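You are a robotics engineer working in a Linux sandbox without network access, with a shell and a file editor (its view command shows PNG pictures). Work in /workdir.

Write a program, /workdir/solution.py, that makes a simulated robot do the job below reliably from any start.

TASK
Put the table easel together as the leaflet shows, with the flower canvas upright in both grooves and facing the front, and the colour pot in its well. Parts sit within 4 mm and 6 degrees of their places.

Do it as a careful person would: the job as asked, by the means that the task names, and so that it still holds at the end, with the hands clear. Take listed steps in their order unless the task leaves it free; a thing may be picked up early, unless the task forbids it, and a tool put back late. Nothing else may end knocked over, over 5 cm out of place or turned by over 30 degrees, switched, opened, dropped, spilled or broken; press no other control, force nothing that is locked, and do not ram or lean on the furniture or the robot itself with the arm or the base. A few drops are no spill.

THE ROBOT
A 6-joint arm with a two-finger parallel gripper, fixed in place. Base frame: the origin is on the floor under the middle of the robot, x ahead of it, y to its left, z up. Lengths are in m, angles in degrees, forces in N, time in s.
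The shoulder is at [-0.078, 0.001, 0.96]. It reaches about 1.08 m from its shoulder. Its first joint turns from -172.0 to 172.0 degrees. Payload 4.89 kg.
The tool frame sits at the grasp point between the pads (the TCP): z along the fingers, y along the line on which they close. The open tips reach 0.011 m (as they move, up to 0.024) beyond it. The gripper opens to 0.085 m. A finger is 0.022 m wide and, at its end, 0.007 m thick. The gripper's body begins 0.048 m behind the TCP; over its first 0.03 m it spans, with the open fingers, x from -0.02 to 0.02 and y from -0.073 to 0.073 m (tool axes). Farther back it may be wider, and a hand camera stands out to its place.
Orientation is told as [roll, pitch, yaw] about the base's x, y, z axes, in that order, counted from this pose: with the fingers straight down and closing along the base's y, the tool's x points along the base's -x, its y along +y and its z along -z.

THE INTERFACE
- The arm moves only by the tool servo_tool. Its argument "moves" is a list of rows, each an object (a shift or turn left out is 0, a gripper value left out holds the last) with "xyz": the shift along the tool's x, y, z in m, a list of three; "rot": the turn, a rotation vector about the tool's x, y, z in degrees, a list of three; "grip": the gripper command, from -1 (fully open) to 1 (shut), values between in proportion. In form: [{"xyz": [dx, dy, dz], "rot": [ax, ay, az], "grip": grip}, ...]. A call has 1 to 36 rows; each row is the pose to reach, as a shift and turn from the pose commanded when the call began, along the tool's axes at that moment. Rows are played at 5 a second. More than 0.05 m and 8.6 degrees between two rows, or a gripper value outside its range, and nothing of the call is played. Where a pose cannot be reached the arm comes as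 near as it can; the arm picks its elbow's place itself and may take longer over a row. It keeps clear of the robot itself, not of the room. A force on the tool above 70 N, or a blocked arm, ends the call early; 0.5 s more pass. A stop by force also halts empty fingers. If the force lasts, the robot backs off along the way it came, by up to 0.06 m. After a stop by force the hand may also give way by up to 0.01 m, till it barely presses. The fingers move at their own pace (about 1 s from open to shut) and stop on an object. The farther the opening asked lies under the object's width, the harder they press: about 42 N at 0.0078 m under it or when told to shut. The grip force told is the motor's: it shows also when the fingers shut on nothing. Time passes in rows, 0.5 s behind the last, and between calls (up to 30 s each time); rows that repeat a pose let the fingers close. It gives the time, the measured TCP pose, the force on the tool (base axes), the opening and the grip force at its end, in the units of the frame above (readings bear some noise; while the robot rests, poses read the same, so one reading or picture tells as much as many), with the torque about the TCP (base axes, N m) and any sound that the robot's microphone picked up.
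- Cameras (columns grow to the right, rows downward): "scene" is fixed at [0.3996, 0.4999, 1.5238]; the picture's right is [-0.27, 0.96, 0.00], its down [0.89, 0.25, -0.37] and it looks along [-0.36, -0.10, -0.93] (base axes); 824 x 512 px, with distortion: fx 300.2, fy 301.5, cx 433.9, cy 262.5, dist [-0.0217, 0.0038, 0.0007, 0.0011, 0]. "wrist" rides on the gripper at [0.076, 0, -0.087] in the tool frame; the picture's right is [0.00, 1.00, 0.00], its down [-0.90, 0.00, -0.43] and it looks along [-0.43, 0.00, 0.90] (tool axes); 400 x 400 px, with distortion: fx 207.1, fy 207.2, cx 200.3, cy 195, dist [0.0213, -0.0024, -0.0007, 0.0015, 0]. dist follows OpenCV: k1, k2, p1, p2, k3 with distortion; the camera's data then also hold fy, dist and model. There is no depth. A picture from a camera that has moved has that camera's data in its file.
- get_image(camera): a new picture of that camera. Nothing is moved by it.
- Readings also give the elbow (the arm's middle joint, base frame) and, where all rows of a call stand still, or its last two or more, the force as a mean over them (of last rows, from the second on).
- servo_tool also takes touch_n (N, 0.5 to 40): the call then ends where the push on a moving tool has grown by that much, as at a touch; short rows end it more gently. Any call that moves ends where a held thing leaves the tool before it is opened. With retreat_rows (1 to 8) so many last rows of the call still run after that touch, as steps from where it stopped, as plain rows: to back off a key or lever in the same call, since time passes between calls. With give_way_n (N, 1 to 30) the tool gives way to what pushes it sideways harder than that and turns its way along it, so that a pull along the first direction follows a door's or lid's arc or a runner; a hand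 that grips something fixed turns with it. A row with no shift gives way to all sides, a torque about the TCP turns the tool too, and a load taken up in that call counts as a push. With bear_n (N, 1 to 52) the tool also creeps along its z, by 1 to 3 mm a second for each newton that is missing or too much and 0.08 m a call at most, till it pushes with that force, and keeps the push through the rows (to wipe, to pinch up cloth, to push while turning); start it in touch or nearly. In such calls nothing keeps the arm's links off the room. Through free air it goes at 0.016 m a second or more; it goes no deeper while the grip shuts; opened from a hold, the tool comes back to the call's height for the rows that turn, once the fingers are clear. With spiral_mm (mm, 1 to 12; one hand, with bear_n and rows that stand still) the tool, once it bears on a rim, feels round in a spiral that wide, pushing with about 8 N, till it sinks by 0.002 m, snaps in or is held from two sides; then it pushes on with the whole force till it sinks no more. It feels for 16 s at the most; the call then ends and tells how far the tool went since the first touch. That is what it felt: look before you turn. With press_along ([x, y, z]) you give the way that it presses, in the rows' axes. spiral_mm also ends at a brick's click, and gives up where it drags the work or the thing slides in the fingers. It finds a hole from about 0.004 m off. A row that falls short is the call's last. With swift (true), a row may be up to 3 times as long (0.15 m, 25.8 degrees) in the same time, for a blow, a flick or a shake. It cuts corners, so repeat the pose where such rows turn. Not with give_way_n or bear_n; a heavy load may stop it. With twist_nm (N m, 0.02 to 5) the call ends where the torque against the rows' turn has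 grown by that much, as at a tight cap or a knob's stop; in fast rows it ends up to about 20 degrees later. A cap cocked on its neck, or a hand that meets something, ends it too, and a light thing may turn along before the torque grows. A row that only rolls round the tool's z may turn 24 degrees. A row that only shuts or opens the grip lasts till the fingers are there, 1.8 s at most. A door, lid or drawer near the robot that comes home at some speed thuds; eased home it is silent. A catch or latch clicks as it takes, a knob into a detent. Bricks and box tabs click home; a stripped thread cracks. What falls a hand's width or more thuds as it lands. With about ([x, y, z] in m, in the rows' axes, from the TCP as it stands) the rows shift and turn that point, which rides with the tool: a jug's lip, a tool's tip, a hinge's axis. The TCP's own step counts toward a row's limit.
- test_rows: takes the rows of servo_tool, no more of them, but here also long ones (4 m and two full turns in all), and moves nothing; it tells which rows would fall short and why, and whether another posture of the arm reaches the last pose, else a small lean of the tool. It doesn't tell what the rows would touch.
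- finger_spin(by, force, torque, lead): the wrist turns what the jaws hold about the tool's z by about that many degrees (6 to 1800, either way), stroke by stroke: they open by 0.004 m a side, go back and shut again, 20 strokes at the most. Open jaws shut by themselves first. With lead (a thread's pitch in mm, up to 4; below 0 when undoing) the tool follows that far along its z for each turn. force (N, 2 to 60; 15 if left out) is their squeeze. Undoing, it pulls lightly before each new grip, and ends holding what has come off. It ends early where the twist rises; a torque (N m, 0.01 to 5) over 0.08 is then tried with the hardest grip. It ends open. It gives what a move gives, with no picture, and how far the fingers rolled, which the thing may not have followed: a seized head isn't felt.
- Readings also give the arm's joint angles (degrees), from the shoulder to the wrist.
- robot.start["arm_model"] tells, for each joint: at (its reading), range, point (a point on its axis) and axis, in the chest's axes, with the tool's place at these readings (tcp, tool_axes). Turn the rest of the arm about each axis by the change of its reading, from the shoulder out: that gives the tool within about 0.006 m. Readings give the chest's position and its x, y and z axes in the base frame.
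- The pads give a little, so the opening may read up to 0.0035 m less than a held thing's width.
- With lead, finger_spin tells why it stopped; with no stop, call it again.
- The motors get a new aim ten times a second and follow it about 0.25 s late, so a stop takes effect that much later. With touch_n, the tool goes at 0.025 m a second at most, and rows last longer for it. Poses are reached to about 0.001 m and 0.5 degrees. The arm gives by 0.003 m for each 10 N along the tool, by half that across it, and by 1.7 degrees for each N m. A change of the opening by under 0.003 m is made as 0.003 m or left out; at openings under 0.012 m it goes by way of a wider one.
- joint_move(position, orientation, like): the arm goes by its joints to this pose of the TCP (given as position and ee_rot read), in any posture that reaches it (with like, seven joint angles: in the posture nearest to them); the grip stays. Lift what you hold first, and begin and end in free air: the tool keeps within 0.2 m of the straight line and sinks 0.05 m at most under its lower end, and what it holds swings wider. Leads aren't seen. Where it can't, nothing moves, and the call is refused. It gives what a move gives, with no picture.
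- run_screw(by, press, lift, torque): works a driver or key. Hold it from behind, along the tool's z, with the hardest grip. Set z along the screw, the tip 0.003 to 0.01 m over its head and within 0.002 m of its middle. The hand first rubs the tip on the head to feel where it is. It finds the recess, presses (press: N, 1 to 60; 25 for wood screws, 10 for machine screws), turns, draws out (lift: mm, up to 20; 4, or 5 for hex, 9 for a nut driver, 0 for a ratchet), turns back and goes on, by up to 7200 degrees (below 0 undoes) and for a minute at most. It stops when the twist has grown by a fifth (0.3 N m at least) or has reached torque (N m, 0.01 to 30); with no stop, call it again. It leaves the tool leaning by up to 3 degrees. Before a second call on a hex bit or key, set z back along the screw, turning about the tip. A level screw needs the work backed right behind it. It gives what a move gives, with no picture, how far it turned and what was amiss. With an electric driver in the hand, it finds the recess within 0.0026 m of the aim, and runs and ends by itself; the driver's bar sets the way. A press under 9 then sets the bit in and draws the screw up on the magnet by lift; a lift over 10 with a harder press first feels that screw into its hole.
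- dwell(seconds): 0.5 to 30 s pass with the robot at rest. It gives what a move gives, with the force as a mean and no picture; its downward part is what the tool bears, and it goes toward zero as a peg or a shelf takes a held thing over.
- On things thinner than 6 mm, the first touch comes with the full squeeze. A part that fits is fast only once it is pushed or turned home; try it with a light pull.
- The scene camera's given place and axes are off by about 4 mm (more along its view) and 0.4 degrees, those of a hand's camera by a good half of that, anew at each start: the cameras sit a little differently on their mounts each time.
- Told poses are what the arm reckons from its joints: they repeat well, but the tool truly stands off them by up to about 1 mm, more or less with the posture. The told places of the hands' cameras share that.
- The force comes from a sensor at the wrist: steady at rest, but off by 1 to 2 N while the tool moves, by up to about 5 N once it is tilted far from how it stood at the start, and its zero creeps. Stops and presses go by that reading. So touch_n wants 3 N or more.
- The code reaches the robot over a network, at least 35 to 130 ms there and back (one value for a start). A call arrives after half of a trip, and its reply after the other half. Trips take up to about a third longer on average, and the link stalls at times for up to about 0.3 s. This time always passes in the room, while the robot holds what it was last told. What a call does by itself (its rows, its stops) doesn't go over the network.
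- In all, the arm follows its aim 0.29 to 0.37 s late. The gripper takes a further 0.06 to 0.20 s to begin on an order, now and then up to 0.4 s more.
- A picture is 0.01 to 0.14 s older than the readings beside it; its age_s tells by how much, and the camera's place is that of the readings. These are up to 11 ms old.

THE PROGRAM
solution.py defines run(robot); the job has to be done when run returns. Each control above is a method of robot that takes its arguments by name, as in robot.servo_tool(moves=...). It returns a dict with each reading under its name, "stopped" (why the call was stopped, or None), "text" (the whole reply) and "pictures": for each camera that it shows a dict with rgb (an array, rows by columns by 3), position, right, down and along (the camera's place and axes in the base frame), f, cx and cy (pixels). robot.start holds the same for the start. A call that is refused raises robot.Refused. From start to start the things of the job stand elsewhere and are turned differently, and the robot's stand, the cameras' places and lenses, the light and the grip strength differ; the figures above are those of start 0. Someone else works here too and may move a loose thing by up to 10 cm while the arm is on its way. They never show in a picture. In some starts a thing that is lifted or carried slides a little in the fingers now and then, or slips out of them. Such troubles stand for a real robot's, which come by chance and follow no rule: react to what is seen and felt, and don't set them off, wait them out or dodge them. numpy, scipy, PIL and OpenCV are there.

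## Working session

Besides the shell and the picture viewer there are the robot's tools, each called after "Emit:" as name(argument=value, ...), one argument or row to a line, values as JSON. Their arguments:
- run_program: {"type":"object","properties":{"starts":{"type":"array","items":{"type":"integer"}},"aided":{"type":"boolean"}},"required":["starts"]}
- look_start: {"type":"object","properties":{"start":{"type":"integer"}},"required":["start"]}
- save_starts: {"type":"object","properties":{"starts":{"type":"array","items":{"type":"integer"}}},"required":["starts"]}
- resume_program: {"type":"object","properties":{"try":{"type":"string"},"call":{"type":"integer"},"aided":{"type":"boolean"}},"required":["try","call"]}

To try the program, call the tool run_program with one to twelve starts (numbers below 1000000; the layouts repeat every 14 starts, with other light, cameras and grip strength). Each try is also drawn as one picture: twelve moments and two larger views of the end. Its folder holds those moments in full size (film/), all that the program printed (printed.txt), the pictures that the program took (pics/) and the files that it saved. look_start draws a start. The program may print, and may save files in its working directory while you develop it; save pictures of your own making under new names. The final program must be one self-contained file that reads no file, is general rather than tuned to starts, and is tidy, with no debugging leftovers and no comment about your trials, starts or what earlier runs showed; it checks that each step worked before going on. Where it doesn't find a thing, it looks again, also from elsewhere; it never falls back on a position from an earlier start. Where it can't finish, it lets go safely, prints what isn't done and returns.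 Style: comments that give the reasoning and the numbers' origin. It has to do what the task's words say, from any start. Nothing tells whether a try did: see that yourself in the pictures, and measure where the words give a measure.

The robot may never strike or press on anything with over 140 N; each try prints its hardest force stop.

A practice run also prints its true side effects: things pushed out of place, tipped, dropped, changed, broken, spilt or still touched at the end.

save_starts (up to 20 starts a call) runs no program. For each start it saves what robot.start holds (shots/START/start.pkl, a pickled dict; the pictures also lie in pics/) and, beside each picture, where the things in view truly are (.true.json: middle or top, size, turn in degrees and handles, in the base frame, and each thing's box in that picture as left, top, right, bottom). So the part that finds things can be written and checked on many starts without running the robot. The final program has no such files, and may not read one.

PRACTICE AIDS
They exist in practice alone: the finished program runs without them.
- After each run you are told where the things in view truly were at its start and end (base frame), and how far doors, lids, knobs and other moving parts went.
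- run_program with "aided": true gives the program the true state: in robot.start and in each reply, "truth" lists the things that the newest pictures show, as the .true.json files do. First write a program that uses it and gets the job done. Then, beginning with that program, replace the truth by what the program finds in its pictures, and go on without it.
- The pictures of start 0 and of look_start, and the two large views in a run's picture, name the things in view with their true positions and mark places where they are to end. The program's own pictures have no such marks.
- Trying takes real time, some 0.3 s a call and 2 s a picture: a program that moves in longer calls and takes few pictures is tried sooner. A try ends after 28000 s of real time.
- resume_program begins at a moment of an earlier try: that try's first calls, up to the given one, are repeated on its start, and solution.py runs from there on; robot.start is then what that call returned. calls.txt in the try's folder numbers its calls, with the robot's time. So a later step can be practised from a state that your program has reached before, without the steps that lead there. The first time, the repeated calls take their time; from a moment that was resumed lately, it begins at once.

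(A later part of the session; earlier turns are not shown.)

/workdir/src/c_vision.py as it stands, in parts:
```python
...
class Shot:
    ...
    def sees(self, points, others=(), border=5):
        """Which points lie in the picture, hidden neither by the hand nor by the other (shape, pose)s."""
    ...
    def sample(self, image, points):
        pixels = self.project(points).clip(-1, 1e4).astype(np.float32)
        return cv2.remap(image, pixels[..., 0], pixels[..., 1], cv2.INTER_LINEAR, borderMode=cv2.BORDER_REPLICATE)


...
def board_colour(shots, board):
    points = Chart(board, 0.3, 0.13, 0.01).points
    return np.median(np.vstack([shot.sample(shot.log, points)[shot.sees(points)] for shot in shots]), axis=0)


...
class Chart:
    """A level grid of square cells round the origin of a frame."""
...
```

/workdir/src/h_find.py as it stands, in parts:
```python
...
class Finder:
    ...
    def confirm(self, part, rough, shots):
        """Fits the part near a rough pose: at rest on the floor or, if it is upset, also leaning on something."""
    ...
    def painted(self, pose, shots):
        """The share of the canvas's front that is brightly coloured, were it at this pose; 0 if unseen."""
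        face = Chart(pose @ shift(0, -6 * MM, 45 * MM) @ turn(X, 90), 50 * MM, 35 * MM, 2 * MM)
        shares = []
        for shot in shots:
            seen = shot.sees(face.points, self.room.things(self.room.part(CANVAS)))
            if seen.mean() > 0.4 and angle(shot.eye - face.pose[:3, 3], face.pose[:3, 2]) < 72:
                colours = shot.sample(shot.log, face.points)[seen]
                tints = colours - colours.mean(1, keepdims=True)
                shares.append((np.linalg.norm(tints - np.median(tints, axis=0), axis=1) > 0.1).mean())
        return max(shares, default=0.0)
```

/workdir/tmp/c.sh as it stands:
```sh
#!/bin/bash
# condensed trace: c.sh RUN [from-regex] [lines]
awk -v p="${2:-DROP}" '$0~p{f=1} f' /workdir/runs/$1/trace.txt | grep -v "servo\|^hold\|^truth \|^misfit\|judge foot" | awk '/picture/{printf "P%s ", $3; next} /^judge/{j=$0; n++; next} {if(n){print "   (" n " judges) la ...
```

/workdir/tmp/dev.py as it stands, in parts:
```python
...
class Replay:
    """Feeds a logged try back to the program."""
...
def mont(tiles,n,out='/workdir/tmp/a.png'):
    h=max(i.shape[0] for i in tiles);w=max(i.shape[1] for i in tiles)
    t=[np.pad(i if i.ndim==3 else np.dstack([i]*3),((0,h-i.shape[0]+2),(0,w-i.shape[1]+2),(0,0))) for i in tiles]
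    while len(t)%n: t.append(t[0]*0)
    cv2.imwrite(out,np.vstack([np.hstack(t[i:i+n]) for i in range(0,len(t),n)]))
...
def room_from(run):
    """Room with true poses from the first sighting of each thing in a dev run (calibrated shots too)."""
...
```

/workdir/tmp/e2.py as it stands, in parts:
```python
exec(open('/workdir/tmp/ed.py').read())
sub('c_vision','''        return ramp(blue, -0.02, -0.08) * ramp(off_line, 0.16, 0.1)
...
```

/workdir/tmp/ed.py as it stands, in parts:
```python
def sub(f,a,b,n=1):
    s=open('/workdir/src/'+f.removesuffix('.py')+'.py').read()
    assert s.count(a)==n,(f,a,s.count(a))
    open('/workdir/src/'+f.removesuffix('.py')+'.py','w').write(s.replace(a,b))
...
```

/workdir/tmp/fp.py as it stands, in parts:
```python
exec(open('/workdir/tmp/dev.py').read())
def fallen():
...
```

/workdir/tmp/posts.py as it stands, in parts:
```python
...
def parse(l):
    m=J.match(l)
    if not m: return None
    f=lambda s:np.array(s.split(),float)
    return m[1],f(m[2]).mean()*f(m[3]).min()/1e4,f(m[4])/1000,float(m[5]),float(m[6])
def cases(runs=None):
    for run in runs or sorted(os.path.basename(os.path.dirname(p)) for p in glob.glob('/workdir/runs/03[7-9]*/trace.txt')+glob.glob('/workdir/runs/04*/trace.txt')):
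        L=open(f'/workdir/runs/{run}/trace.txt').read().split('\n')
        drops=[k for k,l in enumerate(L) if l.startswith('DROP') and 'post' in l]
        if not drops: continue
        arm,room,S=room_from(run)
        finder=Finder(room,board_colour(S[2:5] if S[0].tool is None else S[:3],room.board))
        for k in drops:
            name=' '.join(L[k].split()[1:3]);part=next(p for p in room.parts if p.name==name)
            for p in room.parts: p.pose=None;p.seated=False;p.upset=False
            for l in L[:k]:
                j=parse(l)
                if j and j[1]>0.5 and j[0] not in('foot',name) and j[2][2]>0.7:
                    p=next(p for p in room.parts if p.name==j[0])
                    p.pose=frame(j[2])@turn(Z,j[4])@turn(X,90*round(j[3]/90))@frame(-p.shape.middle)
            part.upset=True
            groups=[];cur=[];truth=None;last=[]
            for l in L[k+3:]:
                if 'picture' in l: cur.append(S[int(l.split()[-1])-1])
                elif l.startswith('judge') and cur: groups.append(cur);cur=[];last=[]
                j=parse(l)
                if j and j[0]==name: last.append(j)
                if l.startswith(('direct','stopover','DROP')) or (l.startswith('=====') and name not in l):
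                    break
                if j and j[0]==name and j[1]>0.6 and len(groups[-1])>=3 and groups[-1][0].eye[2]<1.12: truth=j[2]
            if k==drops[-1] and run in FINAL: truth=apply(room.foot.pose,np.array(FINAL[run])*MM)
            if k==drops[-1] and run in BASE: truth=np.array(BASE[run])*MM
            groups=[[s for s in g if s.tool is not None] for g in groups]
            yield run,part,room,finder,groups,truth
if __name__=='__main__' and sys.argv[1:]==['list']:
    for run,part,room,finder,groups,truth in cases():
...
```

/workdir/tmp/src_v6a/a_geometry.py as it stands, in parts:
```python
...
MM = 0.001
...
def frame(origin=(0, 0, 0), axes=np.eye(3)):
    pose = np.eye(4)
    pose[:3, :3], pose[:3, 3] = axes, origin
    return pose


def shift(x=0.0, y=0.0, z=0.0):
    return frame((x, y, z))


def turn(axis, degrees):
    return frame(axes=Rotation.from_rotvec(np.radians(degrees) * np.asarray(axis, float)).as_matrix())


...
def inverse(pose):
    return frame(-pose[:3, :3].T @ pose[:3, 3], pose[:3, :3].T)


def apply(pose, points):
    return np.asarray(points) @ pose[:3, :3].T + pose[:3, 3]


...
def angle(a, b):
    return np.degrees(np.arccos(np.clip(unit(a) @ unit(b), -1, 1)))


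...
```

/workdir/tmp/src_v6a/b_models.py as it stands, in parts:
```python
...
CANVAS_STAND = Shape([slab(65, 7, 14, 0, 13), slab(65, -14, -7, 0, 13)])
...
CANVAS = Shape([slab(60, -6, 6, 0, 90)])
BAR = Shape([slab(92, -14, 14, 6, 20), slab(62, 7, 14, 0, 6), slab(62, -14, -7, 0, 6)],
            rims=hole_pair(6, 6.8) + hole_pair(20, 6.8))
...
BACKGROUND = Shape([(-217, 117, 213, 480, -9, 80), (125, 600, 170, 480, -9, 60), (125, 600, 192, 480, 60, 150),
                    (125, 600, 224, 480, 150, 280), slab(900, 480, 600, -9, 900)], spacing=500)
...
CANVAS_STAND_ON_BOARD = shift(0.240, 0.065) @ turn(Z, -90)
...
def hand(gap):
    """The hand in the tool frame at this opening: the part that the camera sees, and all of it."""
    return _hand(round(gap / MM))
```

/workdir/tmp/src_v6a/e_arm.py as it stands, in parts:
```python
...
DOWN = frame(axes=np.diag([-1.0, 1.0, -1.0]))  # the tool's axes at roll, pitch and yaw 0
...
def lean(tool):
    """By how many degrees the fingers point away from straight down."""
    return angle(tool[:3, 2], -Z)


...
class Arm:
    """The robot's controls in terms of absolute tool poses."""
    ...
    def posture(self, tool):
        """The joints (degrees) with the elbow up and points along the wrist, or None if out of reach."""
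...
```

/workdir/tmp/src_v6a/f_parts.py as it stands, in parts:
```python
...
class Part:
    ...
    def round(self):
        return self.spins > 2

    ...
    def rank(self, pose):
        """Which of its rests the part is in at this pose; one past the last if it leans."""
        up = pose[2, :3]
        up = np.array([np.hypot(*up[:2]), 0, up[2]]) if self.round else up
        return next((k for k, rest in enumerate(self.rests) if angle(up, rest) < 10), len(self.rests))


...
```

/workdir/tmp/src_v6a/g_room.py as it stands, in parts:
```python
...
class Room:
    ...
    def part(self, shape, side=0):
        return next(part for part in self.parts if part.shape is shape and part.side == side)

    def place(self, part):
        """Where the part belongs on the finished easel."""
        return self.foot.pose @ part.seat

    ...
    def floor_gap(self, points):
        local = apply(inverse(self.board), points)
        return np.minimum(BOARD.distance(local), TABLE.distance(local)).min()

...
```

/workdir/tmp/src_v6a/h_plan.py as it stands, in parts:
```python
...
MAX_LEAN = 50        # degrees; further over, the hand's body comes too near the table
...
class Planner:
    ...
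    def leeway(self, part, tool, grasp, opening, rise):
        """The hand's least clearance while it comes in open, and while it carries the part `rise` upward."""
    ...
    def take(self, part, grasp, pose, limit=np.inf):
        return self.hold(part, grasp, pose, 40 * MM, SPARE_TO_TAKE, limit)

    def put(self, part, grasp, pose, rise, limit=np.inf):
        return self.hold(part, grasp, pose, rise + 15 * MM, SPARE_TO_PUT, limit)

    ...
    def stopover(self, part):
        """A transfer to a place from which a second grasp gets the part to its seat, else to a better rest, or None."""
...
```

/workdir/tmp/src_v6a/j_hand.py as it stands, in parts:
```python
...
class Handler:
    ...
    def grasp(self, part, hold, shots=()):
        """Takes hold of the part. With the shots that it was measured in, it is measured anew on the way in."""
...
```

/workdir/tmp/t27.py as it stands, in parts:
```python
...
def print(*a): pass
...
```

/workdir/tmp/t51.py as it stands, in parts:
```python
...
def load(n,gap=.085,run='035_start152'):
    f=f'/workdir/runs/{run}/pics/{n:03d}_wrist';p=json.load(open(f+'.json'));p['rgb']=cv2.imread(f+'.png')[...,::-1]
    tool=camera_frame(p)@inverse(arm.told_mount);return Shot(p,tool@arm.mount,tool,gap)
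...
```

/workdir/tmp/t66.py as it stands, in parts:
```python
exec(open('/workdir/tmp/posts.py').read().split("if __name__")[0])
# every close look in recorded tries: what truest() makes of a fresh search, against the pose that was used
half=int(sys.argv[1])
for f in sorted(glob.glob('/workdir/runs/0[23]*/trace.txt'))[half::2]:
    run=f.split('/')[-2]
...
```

```bash
cd /workdir && cat > tmp/t70.py <<'EOF'
exec(open('/workdir/tmp/posts.py').read().split("if __name__")[0])
# patches of the canvas's two faces from every recorded try: in its stand, at a stopover, on the easel
out=[]
for f in sorted(glob.glob('/workdir/runs/0[23]*/trace.txt')):
    run=f.split('/')[-2]
    if int(run[:3])<23 or not os.path.exists(f.replace('trace.txt','log.pkl')): continue
    L=open(f).read().split('\n')
    if any(l.startswith('DROP') for l in L): continue
    try: arm,room,S=room_from(run)
    except Exception as e: print(run,'skip',e);continue
    pics=lambda a,b:[int(l.split()[-1])-1 for l in L[a:b] if 'picture' in l and l.startswith('   #')]
    paints=[k for k,l in enumerate(L) if l.startswith('paint')]
    if not paints: continue
    def pose_before(k):
        best=None
        for l in L[max(0,k-40):k][::-1]:
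            if 'picture' in l and best: break
            j=parse(l)
            if j and j[0]=='canvas' and (best is None or j[1]>best[1]): best=j
        return best and frame(best[2])@turn(Z,best[4])@frame(-CANVAS.middle)
    groups=[]
    p=pose_before(paints[0])
    if p is None: continue
    home=room.board@CANVAS_STAND_ON_BOARD
    if p[:3,0]@home[:3,0]<0: p=p@turn(Z,180)
    groups.append(('stand',p,pics(0,paints[0])))
    for k in paints[1:]:
        q=pose_before(k)
        if q is not None: groups.append(('via',q,pics(0,k)[-2:]))
    for kind,pose,idx in groups:
        for i in idx:
            s=S[i]
            if s.tool is None: continue
            for side,P in (('front',pose),('back',pose@turn(Z,180))):
                face=Chart(P@shift(0,-6*MM,45*MM)@turn(X,90),50*MM,35*MM,1*MM)
                things=[(CANVAS_STAND,home),(BACKGROUND,room.board)]
                seen=s.sees(face.points,things);a=angle(s.eye-face.pose[:3,3],face.pose[:3,2])
                if seen.mean()>.4 and a<78:
                    out.append(dict(run=run,kind=kind,side=side,pic=i+1,angle=a,dist=np.linalg.norm(s.eye-face.pose[:3,3]),seen=seen,rgb=s.sample(s.rgb,face.points).astype(np.uint8),log=s.sample(s.log,face.points).astype(np.float16)))
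pickle.dump(out,open('/workdir/tmp/faces.pkl','wb'))
print(len(out),collections.Counter((o['kind'],o['side']) for o in out))
EOF
time python3 tmp/t70.py
```

```text
879 Counter({('stand', 'front'): 851, ('via', 'front'): 20, ('via', 'back'): 8})
real	6m47.307s
user	6m50.993s
sys	0m5.780s
```

```bash
cd /workdir && cat > tmp/t71.py <<'EOF'
exec(open('/workdir/tmp/dev.py').read())
O=pickle.load(open('/workdir/tmp/faces.pkl','rb'))
def old(o):
    c=o['log'].astype(np.float32)[::2,::2][o['seen'][::2,::2]];t=c-c.mean(1,keepdims=True)
    return (np.linalg.norm(t-np.median(t,axis=0),axis=1)>.1).mean()
def hp(o,th=.05):
    c=o['log'].astype(np.float32)[::2,::2];t=c-c.mean(2,keepdims=True)
    d=np.linalg.norm(t-ndimage.median_filter(t,(9,9,1)),axis=2)
    return (d[o['seen'][::2,::2]]>th).mean()
V=[o for o in O if o['kind']=='via']
tiles=[]
for o in V:
    im=cv2.resize(np.ascontiguousarray(o['rgb'][::-1,:,::-1]),None,fx=2.5,fy=2.5)
    cv2.putText(im,'%s %d a%.0f %.2f %.2f'%(o['run'][4:],o['pic'],o['angle'],old(o),hp(o)),(2,12),0,.4,(255,0,0),1);tiles.append(im)
mont(tiles,6)
for lo,hi in ((0,50),(50,60),(60,66),(66,72),(72,78)):
  for near in (1,0):
    F=[o for o in O if o['kind']=='stand' and lo<=o['angle']<hi and (o['dist']<.33)==near]
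    if F: print(lo,hi,near,len(F),np.percentile([old(o) for o in F],[0,5,50]),np.percentile([hp(o) for o in F],[0,5,50]))
EOF
python3 tmp/t71.py
```

```text
0 50 1 12 [0.218 0.221 0.259] [0.171 0.179 0.228]
0 50 0 563 [0.082 0.138 0.222] [0.01  0.023 0.131]
50 60 1 3 [0.241 0.241 0.244] [0.189 0.189 0.195]
50 60 0 197 [0.079 0.154 0.219] [0.021 0.068 0.145]
60 66 1 52 [0.169 0.176 0.218] [0.128 0.14  0.187]
60 66 0 10 [0.098 0.099 0.173] [0.047 0.049 0.085]
66 72 1 9 [0.162 0.166 0.199] [0.128 0.13  0.174]
72 78 1 3 [0.132 0.133 0.141] [0.086 0.088 0.114]
72 78 0 2 [0.112 0.114 0.127] [0.072 0.074 0.09 ]
```

View /workdir/tmp/a.png

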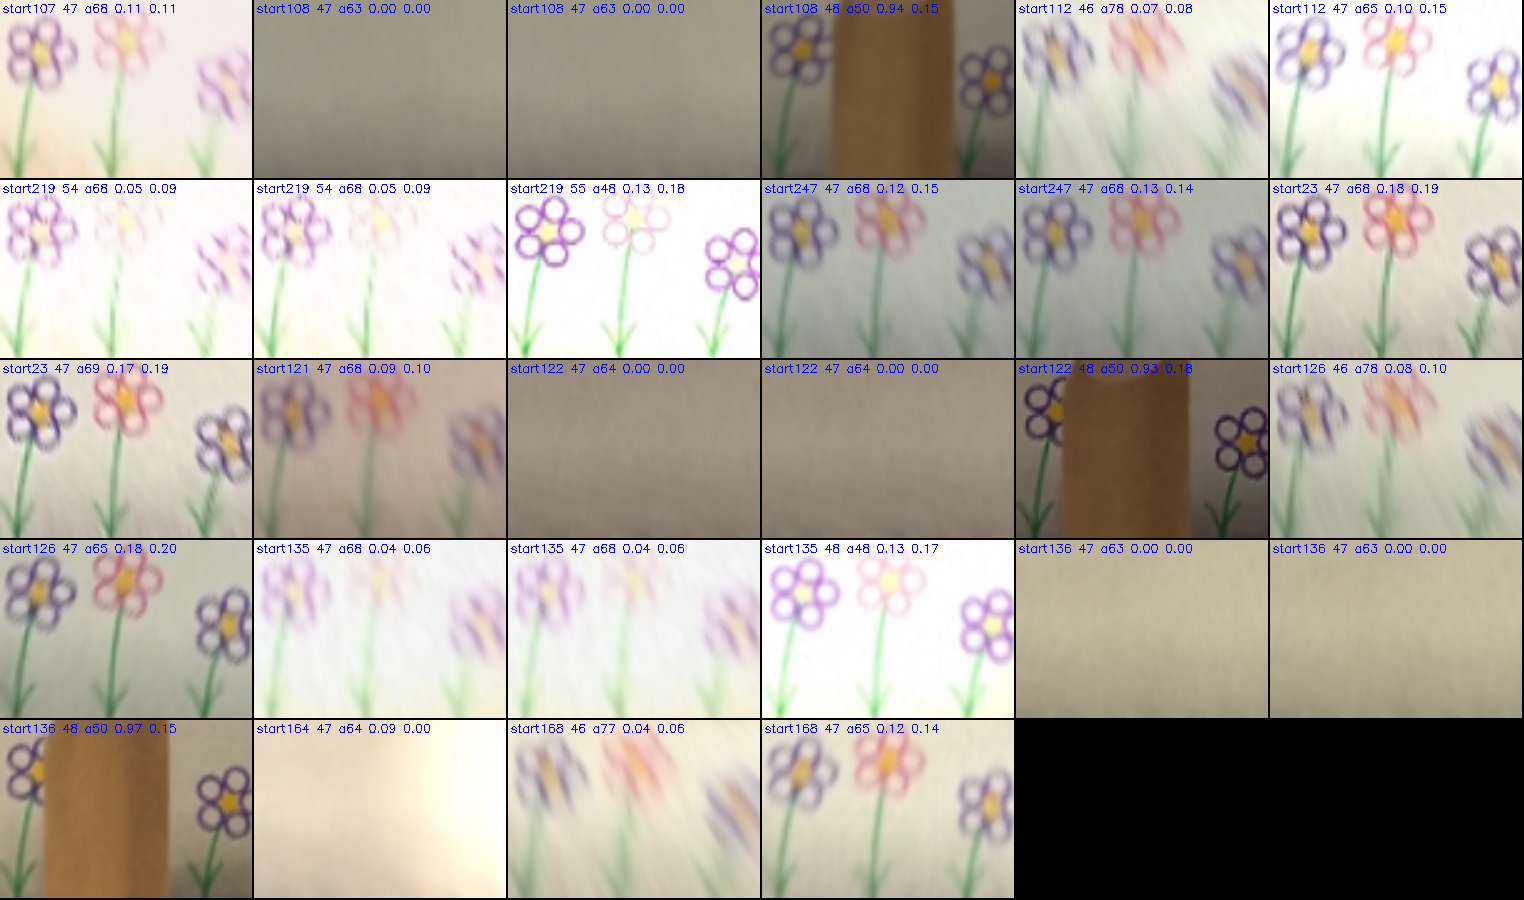

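```bash
cd /workdir && cat tmp/ed.py && cp -r src tmp/src_v6b && cat > tmp/e3.py <<'EOF'
exec(open('/workdir/tmp/ed.py').read())
sub('h_find','''                colours = shot.sample(shot.log, face.points)[seen]
                tints = colours - colours.mean(1, keepdims=True)
                shares.append((np.linalg.norm(tints - np.median(tints, axis=0), axis=1) > 0.1).mean())
''','''                colours = shot.sample(shot.log, face.points)
                tints = colours - colours.mean(2, keepdims=True)
                # Glare and shade tint whole patches; only what differs from the 18 mm round it is a brush stroke.
                strokes = np.linalg.norm(tints - ndimage.median_filter(tints, (9, 9, 1)), axis=2) > 0.05
                shares.append(strokes[seen].mean())
''')
sub('h_find','''"""The share of the canvas's front that is brightly coloured, were it at this pose; 0 if unseen."""''',
 '''"""The share of the canvas's front that has brush strokes, were it at this pose; 0 if unseen."""''')
EOF
python3 tmp/e3.py && cat tmp/hook.py | head -120
```

```text
def sub(f,a,b,n=1):
    s=open('/workdir/src/'+f.removesuffix('.py')+'.py').read()
    assert s.count(a)==n,(f,a,s.count(a))
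    open('/workdir/src/'+f.removesuffix('.py')+'.py','w').write(s.replace(a,b))
def span(f,a,b,new):
    s=open('/workdir/src/'+f.removesuffix('.py')+'.py').read();i=s.index(a);j=s.index(b,i) if b else len(s)
    open('/workdir/src/'+f.removesuffix('.py')+'.py','w').write(s[:i]+new+s[j:])


_plain_run = run
def run(robot):
    import pickle, time, builtins
    global print
    log = [("start", {}, robot.start)]
    trace = open("trace.txt", "w")
    def note(*a):
        builtins.print(*a, file=trace, flush=True)
    def loud(*a):
        note("!!", *a); builtins.print(*a)
    print = loud
    globals()["note"] = note
    class Spy:
        start, Refused = robot.start, robot.Refused
        def __getattr__(self, name):
            def call(**k):
                r = getattr(robot, name)(**k)
                log.append((name, k, r))
                if name != "get_image":
                    m = k.get("moves", [{}])
                    note("   #%d %s t=%.1f n=%d %s p=%s r=%s F=%s gap=%s %s" % (len(log) - 1, name[:5], r["clock"], len(m), {a: b for a, b in k.items() if a != "moves"} or ("grip" if "grip" in m[0] else ""), r["position"], r["ee_rot"], r["wrist_force"], r["finger_gap"], (r["stopped"] or "")[:70]), " ".join(l[:150] for l in r["text"].split("\n") if "sound" in l or "heard" in l or "out of reach" in l))
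                else:
                    note("   #%d picture %d" % (len(log) - 1, sum(l[0] == "get_image" for l in log)))
                    globals()["TRUTH"] = r.get("truth")
                return r
            return call
    np.set_printoptions(precision=1, suppress=True, linewidth=200)
    try:
        _plain_run(Spy())
    finally:
        pickle.dump(log, open("log.pkl", "wb"))
        note("cpu", time.process_time())


TRUTH = None
def err(shape, pose):
    """Offset of an estimate from the nearest true thing of its kind, in mm."""
    name = {POST: "post", KNOB: "knob", LEDGE: "ledge", CANVAS: "canvas", BAR: "bar", POT: "pot", FOOT: "foot"}[shape]
    m = apply(pose, shape.middle)
    if shape is FOOT: m = apply(pose, [0, -0.0075, 0.018])
    c = [t for t in TRUTH or [] if t["name"].split()[-1] == name]
    s = "at %s tilt %.1f yaw %.1f" % (m * 1000, angle(pose[:3, 2], Z), heading(pose))
    if c:
        t = min(c, key=lambda t: np.linalg.norm(m - t["centre"]))
        s += " ERR %s true tilt %s yaw %s" % ((m - t["centre"]) * 1000, t["tilt"], t["yaw"])
    return s
```

```bash
cd /workdir && cat > tmp/t72.py <<'EOF'
exec(open('/workdir/tmp/posts.py').read().split("if __name__")[0])
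# the paint measure in the inspections after the canvas is on, and in the last one
for f in sorted(glob.glob('/workdir/runs/03[239]*/trace.txt'))[int(sys.argv[1])::2]:
    run=f.split('/')[-2];L=open(f).read().split('\n')
    arm,room,S=room_from(run);F=Finder(room,np.zeros(3));res=[];cur=[];last=[]
    for k,l in enumerate(L):
        if 'picture' in l and l.startswith('   #'): cur.append(int(l.split()[-1])-1)
        j=parse(l)
        if j and j[0]=='foot' and j[1]>0: room.foot.pose=frame(j[2])@turn(Z,j[4])@frame([0,.0075,-.018])
        if l.startswith('misfit'):
            name=' '.join(l.split('[')[0].split()[1:-1])
            if name!='foot':
                p=next(p for p in room.parts if p.name==name);p.pose=room.place(p);p.seated=True
            if not L[k+1].startswith('misfit') and room.part(CANVAS).seated:
                res.append(F.painted(room.part(CANVAS).pose,[S[i] for i in cur[-2:]]))
    print(run,np.array(res),flush=True)
EOF
(python3 tmp/t72.py 0 > tmp/o0.txt 2>&1 & python3 tmp/t72.py 1 > tmp/o1.txt 2>&1; wait); sort tmp/o0.txt tmp/o1.txt
```

```text
032_start116 [0.253 0.283 0.279 0.279 0.286]
032_start117 [0.218 0.26  0.265 0.267 0.269]
032_start118 [0.226 0.235 0.251 0.239 0.239 0.242 0.25 ]
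032_start119 [0.224 0.265 0.263 0.259 0.257]
032_start120 [0.233 0.276 0.281 0.287 0.278]
032_start121 [0.164 0.198 0.197 0.2   0.199 0.202]
032_start122 [0.27  0.309 0.292 0.306 0.308]
032_start123 [0.229 0.272 0.275 0.27  0.271]
032_start124 [0.196 0.201 0.245 0.241 0.239 0.235 0.242]
032_start125 [0.217 0.246 0.246 0.245 0.24 ]
032_start126 [0.239 0.282 0.282 0.275 0.277]
032_start127 [0.242 0.278 0.278 0.276 0.281]
033_start128 [0.234 0.272 0.264 0.271 0.275]
033_start129 [0.203 0.245 0.249 0.25  0.252 0.247]
033_start130 [0.169 0.158 0.179 0.181 0.114 0.175 0.175 0.188]
033_start131 [0.245 0.291 0.293 0.29  0.29 ]
033_start132 [0.253 0.307 0.303 0.304 0.301]
033_start133 [0.227 0.274 0.27  0.269 0.272]
033_start134 [0.216 0.228 0.228 0.237 0.23  0.235]
033_start135 [0.167 0.199 0.194 0.202 0.194]
033_start136 [0.214 0.227 0.231 0.229 0.231 0.228]
033_start137 [0.18  0.203 0.218 0.221 0.212]
033_start138 [0.245 0.297 0.298 0.295 0.294]
033_start139 [0.219 0.259 0.251 0.258 0.264]
039_start164 [0.    0.028 0.028 0.028 0.031]
039_start165 [0.159 0.193 0.187 0.192 0.188]
039_start166 [0.213 0.262 0.258 0.267 0.257]
039_start167 [0.222 0.261 0.261 0.256 0.26 ]
039_start168 [0.181 0.196 0.192 0.205 0.204]
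039_start169 [0.197 0.224 0.224 0.237 0.227 0.237 0.236]
039_start170 [0.22  0.216 0.22  0.217 0.216 0.223 0.224]
039_start171 [0.164 0.205 0.21  0.198 0.199 0.202]
039_start172 [0.245 0.249 0.251 0.292 0.291 0.291 0.295]
039_start173 [0.243 0.294 0.285 0.288 0.292 0.281]
039_start174 [0.255 0.302 0.304 0.309 0.303]
039_start175 [0.236 0.284 0.283 0.285 0.285 0.29 ]
```

```bash
cd /workdir && bash tmp/c.sh 039_start170 "mount clamp bar" 24; grep -n "mount clamp bar" runs/039_start170/trace.txt; bash tmp/c.sh 039_start175 "mount colour pot" 24
```

```text
===== mount clamp bar 0
P48 P49    (2 judges) last: judge clamp bar [97.7 98.3] [98.3 98.7] at [785.1 643.4 756.4] tilt 10.7 yaw 115.7
stopover 13.777253837727654 21.344419724511535 23.248344555420747 18
P50    (1 judges) last: judge clamp bar [12.3] [18.7] at [786.  644.1 757.2] tilt 11.2 yaw 114.1
!! Trouble: the clamp bar is no longer where it was.
P51 P52    (4 judges) last: judge canvas [75.9 75.5] [91.9 92.5] at [444.6 646.7 842. ] tilt 0.3 yaw -0.1
===== mount clamp bar 0
P53 P54 P55 P56    (4 judges) last: judge clamp bar [97.4 95.7] [98.9 99.7] at [829.8 681.9 754.2] tilt 4.5 yaw 151.7
!! Trouble: no grasp gets the clamp bar to its seat.
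P57 P58    (4 judges) last: judge canvas [74.7 72.9] [91.5 92.4] at [444.5 646.6 841.9] tilt 0.3 yaw -0.0
===== mount clamp bar 0
P59 P60    (2 judges) last: judge clamp bar [97.4 95. ] [ 98.6 100. ] at [829.8 681.8 754.3] tilt 4.6 yaw 151.8
!! Trouble: no grasp gets the clamp bar to its seat.
P61 P62    (4 judges) last: judge canvas [73.5 75.1] [92.6 92.6] at [444.4 646.9 842.1] tilt 0.3 yaw 0.1
===== mount clamp bar 0
P63 P64    (2 judges) last: judge clamp bar [97.4 94.6] [99.1 99.8] at [829.9 681.9 754.3] tilt 4.6 yaw 151.8
!! Trouble: no grasp gets the clamp bar to its seat.
P65 P66    (4 judges) last: judge canvas [74.  77.5] [91.7 93.1] at [444.4 646.7 842.1] tilt 0.3 yaw 0.0
===== mount clamp bar 0
P67 P68    (2 judges) last: judge clamp bar [97.4 94.7] [ 98.3 100. ] at [829.8 681.6 754.4] tilt 4.6 yaw 151.8
!! Trouble: no grasp gets the clamp bar to its seat.
P69 P70    (4 judges) last: judge canvas [74.  75.5] [92.3 92.9] at [444.6 646.8 841.8] tilt 0.3 yaw 0.0
===== mount clamp bar 0
P71 P72    (2 judges) last: judge clamp bar [97.  93.8] [ 99.1 100. ] at [829.9 681.8 753.9] tilt 4.5 yaw 151.8
342:===== mount clamp bar 0
370:===== mount clamp bar 0
398:===== mount clamp bar 0
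420:===== mount clamp bar 0
442:===== mount clamp bar 0
464:===== mount clamp bar 0
===== mount colour pot 0
P75 P76    (6 judges) last: judge colour pot [84.9 83.5] [87.5 93.8] at [498.6 379.1 768.2] tilt 0.0 yaw -0.0
direct 1.7392728755420697 0.02974634632176252 0.2940675658108222
P77 P78 P79    (4 judges) last: judge colour pot [83.8] [87.8] at [ 0.   0.  22.9] tilt 179.8 yaw -180.0
truth2 at [498.9 379.  768.7] tilt 0.2 yaw 29.9
P80    (1 judges) last: judge colour pot [75.3] [84.9] at [-0.2  0.3 35.3] tilt 173.6 yaw 179.9
truth2 at [498.5 378.9 780.8] tilt 6.4 yaw 30.0
!! Trouble: found no free way for the hand.
P81 P82    (7 judges) last: judge left knob [93.5 87.8] [98.3 98.5] at [422.  546.7 924. ] tilt 0.7 yaw 104.7
===== mount colour pot 0
P83 P84 P85 P86    (58 judges) last: judge colour pot [87.2 84.1 81.6 84.4] [84.1 86.  79.3 91.9] at [394.7 397.9 768.8] tilt 1.2 yaw 30.0
direct 1.74158930896092 0.045214657317303474 0.29415590717902845
P87 P88 P89    (5 judges) last: judge colour pot [88.2] [92.1] at [-0.4  0.  23.2] tilt 179.8 yaw 180.0
truth2 at [395.  397.6 768.9] tilt 0.3 yaw 41.3
P90 P91 poke [0. 0. 0.] height 0.5330023534719786
P92 P93    (8 judges) last: judge colour pot [84.6 83.9] [99.5 98.7] at [494.8 506.  808.7] tilt 0.9 yaw 90.6
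!! The easel is together.
cpu 83.726080052
```

```bash
cd /workdir && cat src/e_arm.py && cat tmp/t62.py && python3 tmp/pics.py 039_start170:48,50,53,54,55,56
```

```text
# ----------------------------------------------------------------------------
# The arm
# ----------------------------------------------------------------------------

DOWN = frame(axes=np.diag([-1.0, 1.0, -1.0]))  # the tool's axes at roll, pitch and yaw 0
FULL_OPENING = 85 * MM
ROWS_PER_CALL = 36


def lean(tool):
    """By how many degrees the fingers point away from straight down."""
    return angle(tool[:3, 2], -Z)


def swing_and_yaw(tool):
    """A tool's axes as a turn about the vertical (degrees), followed by a lean (rotation vector)."""
    plumb = upended(tool, -Z)
    return untwist(tool @ inverse(plumb))[3:], heading(plumb @ DOWN)


def between(a, b, step, step_degrees, yaw_change=None):
    """Evenly spaced tool poses from just after a up to b."""
    (swing_a, yaw_a), (swing_b, yaw_b) = swing_and_yaw(a), swing_and_yaw(b)
    yaw = (yaw_b - yaw_a + 180) % 360 - 180
    if yaw_change is not None:
        yaw += 360 * round((yaw_change - yaw) / 360)
    turned = abs(yaw) + np.degrees(np.linalg.norm(swing_b - swing_a))
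    count = max(1, int(np.ceil(max(apart(a, b) / step, turned / step_degrees) - 1e-6)))
    return [twist(np.r_[a[:3, 3] + t * (b - a)[:3, 3], swing_a + t * (swing_b - swing_a)])
            @ turn(Z, yaw_a + t * yaw) @ DOWN for t in np.arange(1, count + 1) / count]


Posture = collections.namedtuple("Posture", "base elbow roll links")


class Arm:
    """The robot's controls in terms of absolute tool poses."""

    def __init__(self, robot):
        self.robot = robot
        self._read(robot.start)
        self.aim = self.tool
        self.told_mount = inverse(self.tool) @ camera_frame(robot.start["pictures"]["wrist"])
        self.mount = self.told_mount
        # The link lengths, from the joints' axes. The list's third entry is no real joint.
        model = robot.start["arm_model"]
        point, axis = np.array(model["point"]), np.array(model["axis"])
        self.limits = np.array(model["range"], float)
        self.shoulder = point[0] + robot.start["chest position"]
        self.upper, self.fore = (np.linalg.norm(np.cross(axis[1], point[b] - point[a])) for a, b in ((1, 3), (3, 4)))
        self.sideways = abs(axis[1] @ (point[5] - point[0]))
        self.wrist = abs(axis[5] @ (point[6] - point[5]))
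        self.hand_length = abs(axis[6] @ (model["tcp"] - point[5]))

    def _read(self, reply):
        axes = Rotation.from_euler("xyz", reply["ee_rot"], degrees=True).as_matrix()
        self.tool = frame(reply["position"], axes) @ DOWN
        self.gap = reply["finger_gap"]

    def posture(self, tool):
        """The joints (degrees) with the elbow up and points along the wrist, or None if out of reach."""
        pointing = tool[:3, 2]
        wrist = tool[:3, 3] - self.hand_length * pointing
        out = wrist - self.shoulder
        if np.hypot(*out[:2]) < 2 * self.sideways:
            return None
        base = np.arctan2(out[1], out[0]) - np.arcsin(self.sideways / np.hypot(*out[:2]))
        ahead = np.array([np.cos(base), np.sin(base), 0])
        left = np.cross(Z, ahead)
        dip = np.arctan2(-pointing[2], pointing @ ahead)
        across = np.sin(dip) * ahead + np.cos(dip) * Z
        inner = wrist - self.wrist * across
        far, high = (inner - self.shoulder) @ ahead, (inner - self.shoulder)[2]
        cosine = (far ** 2 + high ** 2 - self.upper ** 2 - self.fore ** 2) / (2 * self.upper * self.fore)
        elbow = np.arccos(np.clip(cosine, -1, 1))
        upper = np.arctan2(far, high) - np.arctan2(self.fore * np.sin(elbow), self.upper + self.fore * np.cos(elbow))
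        roll = np.arctan2(np.cross(-across, tool[:3, 0]) @ pointing, -across @ tool[:3, 0])
        joints = np.degrees([base, upper, 0, elbow, upper + elbow + np.pi / 2 - dip, np.arccos(pointing @ left), roll])
        # Some degrees are kept in hand at each limit, and more where the arm would lose a freedom.
        spare = np.array([5, 5, -1, 12, 5, 20, 4])
        if (joints < self.limits[:, 0] + spare).any() or (joints > self.limits[:, 1] - spare).any() or joints[5] < 25:
            return None
        if joints[1] < -12:  # leaning further back, the arm meets its own stand
            return None
        forearm = inner - self.sideways * left
        back = np.sin(upper + elbow) * ahead + np.cos(upper + elbow) * Z
        links = [wrist, wrist + 0.05 * pointing, inner, forearm] + [forearm - d * back for d in (0.07, 0.14, 0.21)]
        return Posture(joints[0], joints[3], joints[6], np.array(links))

    def _servo(self, moves, **options):
        try:
            reply = self.robot.servo_tool(moves=moves, **options)
        except self.robot.Refused as refusal:
            raise Trouble(f"the robot refused a move ({refusal})") from refusal
        self._read(reply)
        return reply

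    def play(self, poses, **options):
        """Goes through the poses, a row each. Returns why the robot stopped early, or None."""
        for first in range(0, len(poses), ROWS_PER_CALL):
            batch = poses[first:first + ROWS_PER_CALL]
            steps = [untwist(inverse(self.aim) @ pose) for pose in batch]
            reply = self._servo([{"xyz": s[:3].tolist(), "rot": np.degrees(s[3:]).tolist()} for s in steps], **options)
            self._track_aim([self.aim] + batch, reply)
            if reply["stopped"]:
                return reply["stopped"]
            if apart(self.tool, batch[-1]) > 8 * MM:
                return "the arm fell short"
        return None

    def _track_aim(self, poses, reply):
        """Rows count from the commanded pose. Keeping track of it spares each move the last one's error."""
        if "on the row's line" in reply["text"]:
            passed = [pose for a, b in zip(poses, poses[1:]) for pose in between(a, b, 0.2 * MM, 1)]
            self.aim = min(passed, key=lambda pose: apart(pose, self.tool))
        elif reply["stopped"] or "now the measured" in reply["text"]:
            self.aim = self.tool
        else:
            error = untwist(inverse(poses[-1]) @ self.tool)
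            astray = np.linalg.norm(error[:3]) > 4 * MM or np.linalg.norm(error[3:]) > np.radians(2)
            self.aim = poses[-1] @ twist(error * (1 if astray else 0.1))

    def glide(self, target, step=20 * MM):
        """A straight move; the last row is repeated so that the arm has settled when it ends."""
        return self.play(between(self.aim, target, step, 6) + [target])

    def creep(self, target, touch, step=4 * MM):
        """A slow straight move that ends at a touch of that many newtons."""
        return self.play(between(self.aim, target, step, 1.5), touch_n=touch)

    def grip(self, opening):
        self._servo([{"grip": float(np.clip(1 - 2 * opening / FULL_OPENING, -1, 1))}])

    def shoot(self):
        picture = self.robot.get_image(camera="wrist")["pictures"]["wrist"]
        # The camera's axes are told more finely than the tool's angles.
        tool = frame(self.tool[:3, 3], (camera_frame(picture) @ inverse(self.told_mount))[:3, :3])
        return Shot(picture, tool @ self.mount, tool, self.gap)

    def scene(self):
        picture = self.robot.get_image(camera="scene")["pictures"]["scene"]
        return Shot(picture, camera_frame(picture))
exec(open('/workdir/tmp/fp.py').read())
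T=pickle.load(open('/workdir/tmp/fallen_true.pkl','rb'))
for c,room,part,F in fallen():
    room.arm=Arm(Replay(c['run']));P=Planner(room);p=T[c['run'],c['name']]
    if p[2,2]<-.5: p=p@END_FOR_END
    part.pose=p
    for o in room.parts:
        if o is not part and o.pose is not None and o.shape is POST and room.entered(o,o.pose): o.seated=True
    t=time.process_time()
    d=P.direct(part,p);s=None if d else P.stopover(part)
    ends=apply(inverse(room.board)@p,[[0,0,0],[0,0,.17]])*1000
    print(c['run'],c['name'],ends.round().tolist(),'entered',room.entered(part,p),'direct',d and (round(d.cost,1),round(lean(d.take.tool)),round(lean(d.put.tool))),'via',s and (round(s.cost,1),round(lean(s.take.tool))),'%.0fs'%(time.process_time()-t),flush=True)
```

View /workdir/tmp/a.png

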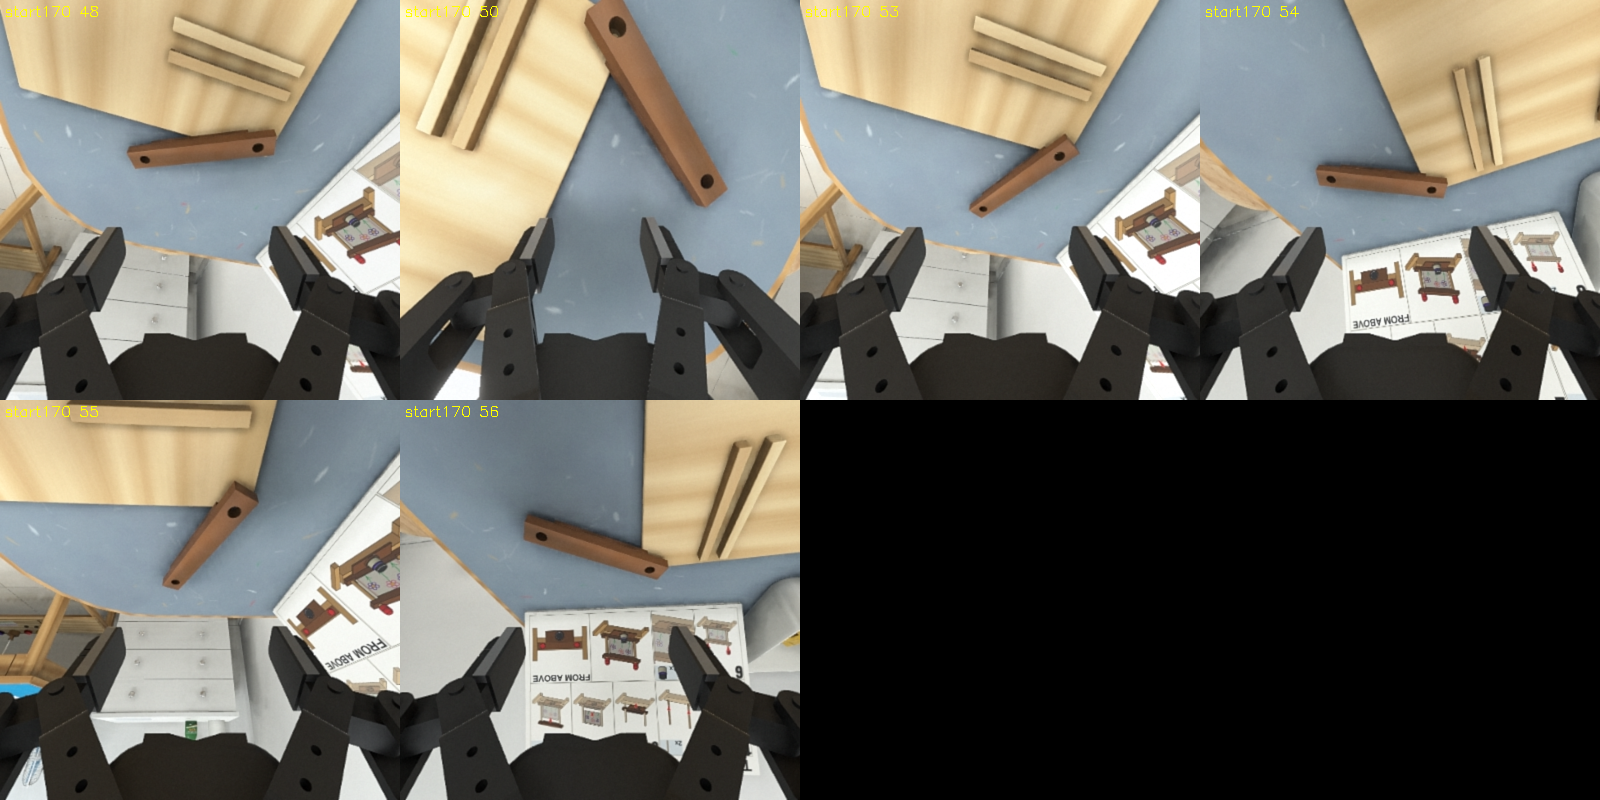

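```bash
cd /workdir && cat > tmp/t73.py <<'EOF'
exec(open('/workdir/tmp/posts.py').read().split("if __name__")[0])
arm,room,S=room_from('039_start170');room.arm=arm=Arm(Replay('039_start170'))
print(arm.shoulder,arm.upper,arm.fore,arm.sideways,arm.wrist,arm.hand_length,arm.limits.T)
for p in room.parts[:4]: p.pose=room.place(p);p.seated=True
bar=room.part(BAR);F=Finder(room,board_colour(S[2:5],room.board))
s=F.confirm(bar,frame([.8298,.6819,.7542])@turn(Z,151.7)@frame(-BAR.middle),[S[i] for i in (52,53,54,55)]);bar.pose=s.pose;bar.upset=True
print(s.score,(inverse(room.board)@bar.pose),[np.hypot(*(apply(bar.pose,[x,0,0])-arm.shoulder)[:2]) for x in (-.092,-.05,0,.05,.092)])
P=Planner(room)
n=0
for g in bar.grasps:
    for sy in bar.symmetries:
        tool=bar.pose@sy@g.tool
        if lean(tool)<MAX_LEAN and arm.posture(tool):
            print(g.cost,g.skew,g.tool[:3,3]*1000,lean(tool),arm.posture(tool).elbow,P.leeway(bar,tool,g,g.width+.012,.04)*1000,room.floor_gap(apply(tool,hand(g.width+.012)[1].skin))*1000)
pickle.dump(bar.pose,open('/workdir/tmp/bar170.pkl','wb'))
# reach at table height against the lean
for ln in (0,15,30,45,50,60,70):
    r=max(r for r in np.arange(.6,1.4,.005) if arm.posture(frame([r+arm.shoulder[0],arm.shoulder[1],.77])@turn(Y,-ln)@DOWN));print(ln,r)
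EOF
python3 tmp/t73.py
```

```text
[0.06 0.   0.96] 0.4250186543118838 0.3920340327731975 0.13395376999999997 0.09997916999999998 0.24203907 [[-170.  -95.    0.    2.  -66. -170. -175.]
 [ 170.  112.    0.  164.  273.  170.  175.]]
0.9546543036867171 [[-0.879 -0.471  0.079  0.384]
 [ 0.472 -0.881 -0.001  0.096]
 [ 0.07   0.036  0.997 -0.004]
 [ 0.     0.     0.     1.   ]] [np.float64(1.0630375864039296), np.float64(1.0461494484055145), np.float64(1.0279111482211094), np.float64(1.011805198887517), np.float64(0.9999998597826503)]
6.800000000000001 26 [-10.48   -7.957  28.315] 34.474069035595626 14.644661035435288 0.0 -0.03450017102913511
6.800000000000001 -26 [10.48   7.957 28.315] 34.474069035595626 14.644661035435288 0.0 -0.03450017102913511
5.9 -26 [25.48   5.679 23.645] 34.474069035595626 16.628544694003924 0.0 -3.7199777153246254
6.7 -26 [22.648  7.605 27.592] 26.01551080487956 15.181684127994908 0.0 0.9035290720826803
6.7 -26 [26.98   6.818 25.98 ] 34.474069035595626 18.02829676414795 0.0 -1.2456309726940409
7.5 -26 [23.425  8.875 30.197] 26.01551080487956 16.559332278034113 27.329343725556825 3.600383792234922
7.5 -26 [28.48   7.957 28.315] 34.474069035595626 19.32072420257767 0.0 1.2287157699364324
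5.9 26 [-25.48   -5.679  23.645] 34.474069035595626 16.628544694003924 0.0 -3.7199777153246254
6.7 26 [-26.98   -6.818  25.98 ] 34.474069035595626 18.02829676414795 0.0 -1.2456309726940409
6.7 26 [-22.648  -7.605  27.592] 26.01551080487955 15.181684127994908 0.0 0.9035290720826803
7.5 26 [-28.48   -7.957  28.315] 34.474069035595626 19.32072420257767 0.0 1.2287157699364324
7.5 26 [-23.425  -8.875  30.197] 26.01551080487955 16.559332278034113 27.32934372555676 3.600383792234922
6.6 -26 [39.872  6.335 24.988] 26.01551080487956 19.145993981174453 0.0 -0.5301097071039942
6.6 -26 [43.48   5.679 23.645] 34.474069035595626 20.646718745332528 0.0 -2.456761774359058
7.4 -26 [40.648  7.605 27.592] 26.01551080487956 20.258708696290434 0.0 0.9409373382111008
7.4 -26 [44.98   6.818 25.98 ] 34.474069035595626 21.774412133827614 0.0 0.01758496827141548
8.2 -26 [41.425  8.875 30.197] 26.01551080487956 21.307210071248758 19.012890830481826 2.156260746888905
8.2 -26 [46.48   7.957 28.315] 34.474069035595626 22.841129724160588 0.0 0.135662621206456
6.6 26 [-43.48   -5.679  23.645] 34.474069035595626 20.646718745332528 0.0 -2.456761774359058
6.6 26 [-39.872  -6.335  24.988] 26.01551080487955 19.145993981174453 0.0 -0.5301097071039942
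7.4 26 [-44.98   -6.818  25.98 ] 34.474069035595626 21.774412133827614 0.0 0.01758496827141548
7.4 26 [-40.648  -7.605  27.592] 26.01551080487955 20.258708696290434 0.0 0.9409373382111008
8.2 26 [-46.48   -7.957  28.315] 34.474069035595626 22.841129724160588 0.0 0.135662621206456
8.2 26 [-41.425  -8.875  30.197] 26.01551080487955 21.307210071248758 19.012890830481826 2.156260746888905
7.3 -26 [53.872  6.335 24.988] 26.01551080487956 22.353490921949593 0.0 -3.4858464801791262
7.3 -26 [57.48   5.679 23.645] 34.474069035595626 23.140832445811654 0.0 -4.299215245862957
8.1 -26 [54.648  7.605 27.592] 26.01551080487956 23.310846744503248 0.0 -4.3340262496014414
8.1 -26 [58.98   6.818 25.98 ] 34.474069035595626 24.140985090537235 0.0 -3.1663299981107285
8.9 -26 [55.425  8.875 30.197] 26.01551080487956 24.22489548670029 0.0 -3.1538989793818972
8.9 -26 [60.48   7.957 28.315] 34.474069035595626 25.096331546358805 0.0 -4.0088395517478
8.9 -26 [64.821  6.497 25.321] 46.059637378442005 15.134707792665534 0.0 -3.264837483567651
7.3 26 [-57.48   -5.679  23.645] 34.474069035595626 23.140832445811654 0.0 -4.299215245862957
7.3 26 [-53.872  -6.335  24.988] 26.01551080487955 22.353490921949593 0.0 -3.4858464801791262
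8.1 26 [-58.98   -6.818  25.98 ] 34.474069035595626 24.140985090537235 0.0 -3.1663299981107285
8.1 26 [-54.648  -7.605  27.592] 26.01551080487955 23.310846744503152 0.0 -4.3340262496014414
8.9 26 [-64.821  -6.497  25.321] 46.059637378442005 15.134707792665534 0.0 -3.264837483567651
8.9 26 [-60.48   -7.957  28.315] 34.474069035595626 25.096331546358805 0.0 -4.0088395517478
8.9 26 [-55.425  -8.875  30.197] 26.01551080487955 24.224895486700248 0.0 -3.1538989793818972
0 0.9150000000000003
15 0.9750000000000003
30 1.0250000000000004
45 1.0550000000000004
50 1.0600000000000005
60 1.0650000000000004
70 1.0550000000000004
```

```bash
cd /workdir && cat > tmp/t74.py <<'EOF'
exec(open('/workdir/tmp/posts.py').read().split("if __name__")[0])
arm,room,S=room_from('039_start170');room.arm=arm=Arm(Replay('039_start170'))
for p in room.parts[:4]: p.pose=room.place(p);p.seated=True
bar=room.part(BAR);bar.pose=pickle.load(open('/workdir/tmp/bar170.pkl','rb'))
P=Planner(room)
for bar.upset in (False,True):
    takes=[t for g in bar.grasps if (t:=P.take(bar,g,bar.pose))]
    print(bar.upset,[(round(t.cost,1),t.grasp.skew,t.tool[2,1].round(3)) for t in takes],bar.rank(bar.pose))
    s=P.stopover(bar);print(s and (s.cost,lean(s.take.tool),lean(s.put.tool)))
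EOF
python3 tmp/t74.py
```

```text
False [(np.float64(6.6), -26, np.float64(-0.405)), (np.float64(6.3), 26, np.float64(0.405)), (np.float64(6.9), -26, np.float64(-0.405)), (np.float64(6.5), 26, np.float64(0.405))] 0
None
True [(np.float64(6.6), -26, np.float64(-0.405)), (np.float64(6.3), 26, np.float64(0.405)), (np.float64(6.9), -26, np.float64(-0.405)), (np.float64(6.5), 26, np.float64(0.405))] 0
None
```

```bash
cd /workdir && ls shots | head -30 && python3 - <<'EOF'
import json,pickle,glob
d=json.load(open(sorted(glob.glob('/workdir/shots/0/**/*.true.json',recursive=True))[0]))
print(type(d)); 
for t in (d if isinstance(d,list) else d.get('things',d)): print(t)
EOF
ls tmp/*.py | tr '\n' ' '; grep -l "mover\|displace" tmp/*.py
```

```text
0
1
10
11
12
13
14
15
16
17
18
19
2
20
200
201
202
203
204
205
206
207
208
209
21
210
211
212
213
214
<class 'dict'>
{'name': 'easel post', 'centre': [0.355, 0.677, 0.834], 'size': [0.012, 0.012, 0.17], 'yaw': 0.0, 'tilt': 0, 'foot_top_z': [0.749, 0.919], 'box': [513, 380, 537, 386]}
{'name': 'post knob', 'centre': [0.231, 0.562, 0.763], 'size': [0.024, 0.024, 0.028], 'yaw': 74.0, 'tilt': 0, 'foot_top_z': [0.749, 0.777], 'box': [472, 314, 483, 325]}
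{'name': 'easel post', 'centre': [0.285, 0.677, 0.834], 'size': [0.012, 0.012, 0.17], 'yaw': 0.0, 'tilt': 0, 'foot_top_z': [0.749, 0.919], 'box': [519, 342, 542, 355]}
{'name': 'post knob', 'centre': [0.338, 0.644, 0.763], 'size': [0.024, 0.024, 0.028], 'yaw': -180.0, 'tilt': 0, 'foot_top_z': [0.749, 0.777], 'box': [496, 366, 507, 377]}
{'name': 'easel ledge', 'centre': [0.345, 0.493, 0.759], 'size': [0.184, 0.076, 0.02], 'yaw': 0.0, 'tilt': 0, 'foot_top_z': [0.749, 0.769], 'box': [418, 321, 464, 402]}
{'name': 'sealed colour pot', 'centre': [0.545, 0.497, 0.769], 'size': [0.031, 0.031, 0.04], 'yaw': 0.0, 'tilt': 0, 'foot_top_z': [0.749, 0.788], 'box': [411, 440, 425, 459]}
tmp/cal.py tmp/cur.py tmp/dev.py tmp/dims.py tmp/drops.py tmp/e1.py tmp/e2.py tmp/e3.py tmp/e40.py tmp/e41.py tmp/e42.py tmp/ed.py tmp/fp.py tmp/h.py tmp/hook.py tmp/k.py tmp/k2.py tmp/lib0.py tmp/lib1.py tmp/lint.py tmp/m.py tmp/meas.py tmp/meas2.py tmp/mont.py tmp/pf.py tmp/pics.py tmp/plant.py tmp/posts.py tmp/posts2.py tmp/replay.py tmp/solution_v5.py tmp/t1.py tmp/t10.py tmp/t11.py tmp/t12.py tmp/t13.py tmp/t14.py tmp/t15.py tmp/t16.py tmp/t17.py tmp/t18.py tmp/t19.py tmp/t2.py tmp/t20.py tmp/t21.py tmp/t22.py tmp/t23.py tmp/t24.py tmp/t25.py tmp/t26.py tmp/t27.py tmp/t28.py tmp/t3.py tmp/t30.py tmp/t31.py tmp/t32.py tmp/t33.py tmp/t34.py tmp/t35.py tmp/t36.py tmp/t4.py tmp/t40.py tmp/t41.py tmp/t42.py tmp/t43.py tmp/t44.py tmp/t45.py tmp/t5.py tmp/t50.py tmp/t51.py tmp/t52.py tmp/t53.py tmp/t54.py tmp/t55.py tmp/t56.py tmp/t57.py tmp/t58.py tmp/t59.py tmp/t6.py tmp/t60.py tmp/t61.py tmp/t62.py tmp/t63.py tmp/t64.py tmp/t65.py tmp/t66.py tmp/t7.py tmp/t70.py tmp/t71.py tmp/t72.py tmp/t73.py tmp/t74.py tmp/t8.py tmp/t9.py tmp/tri.py 
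```

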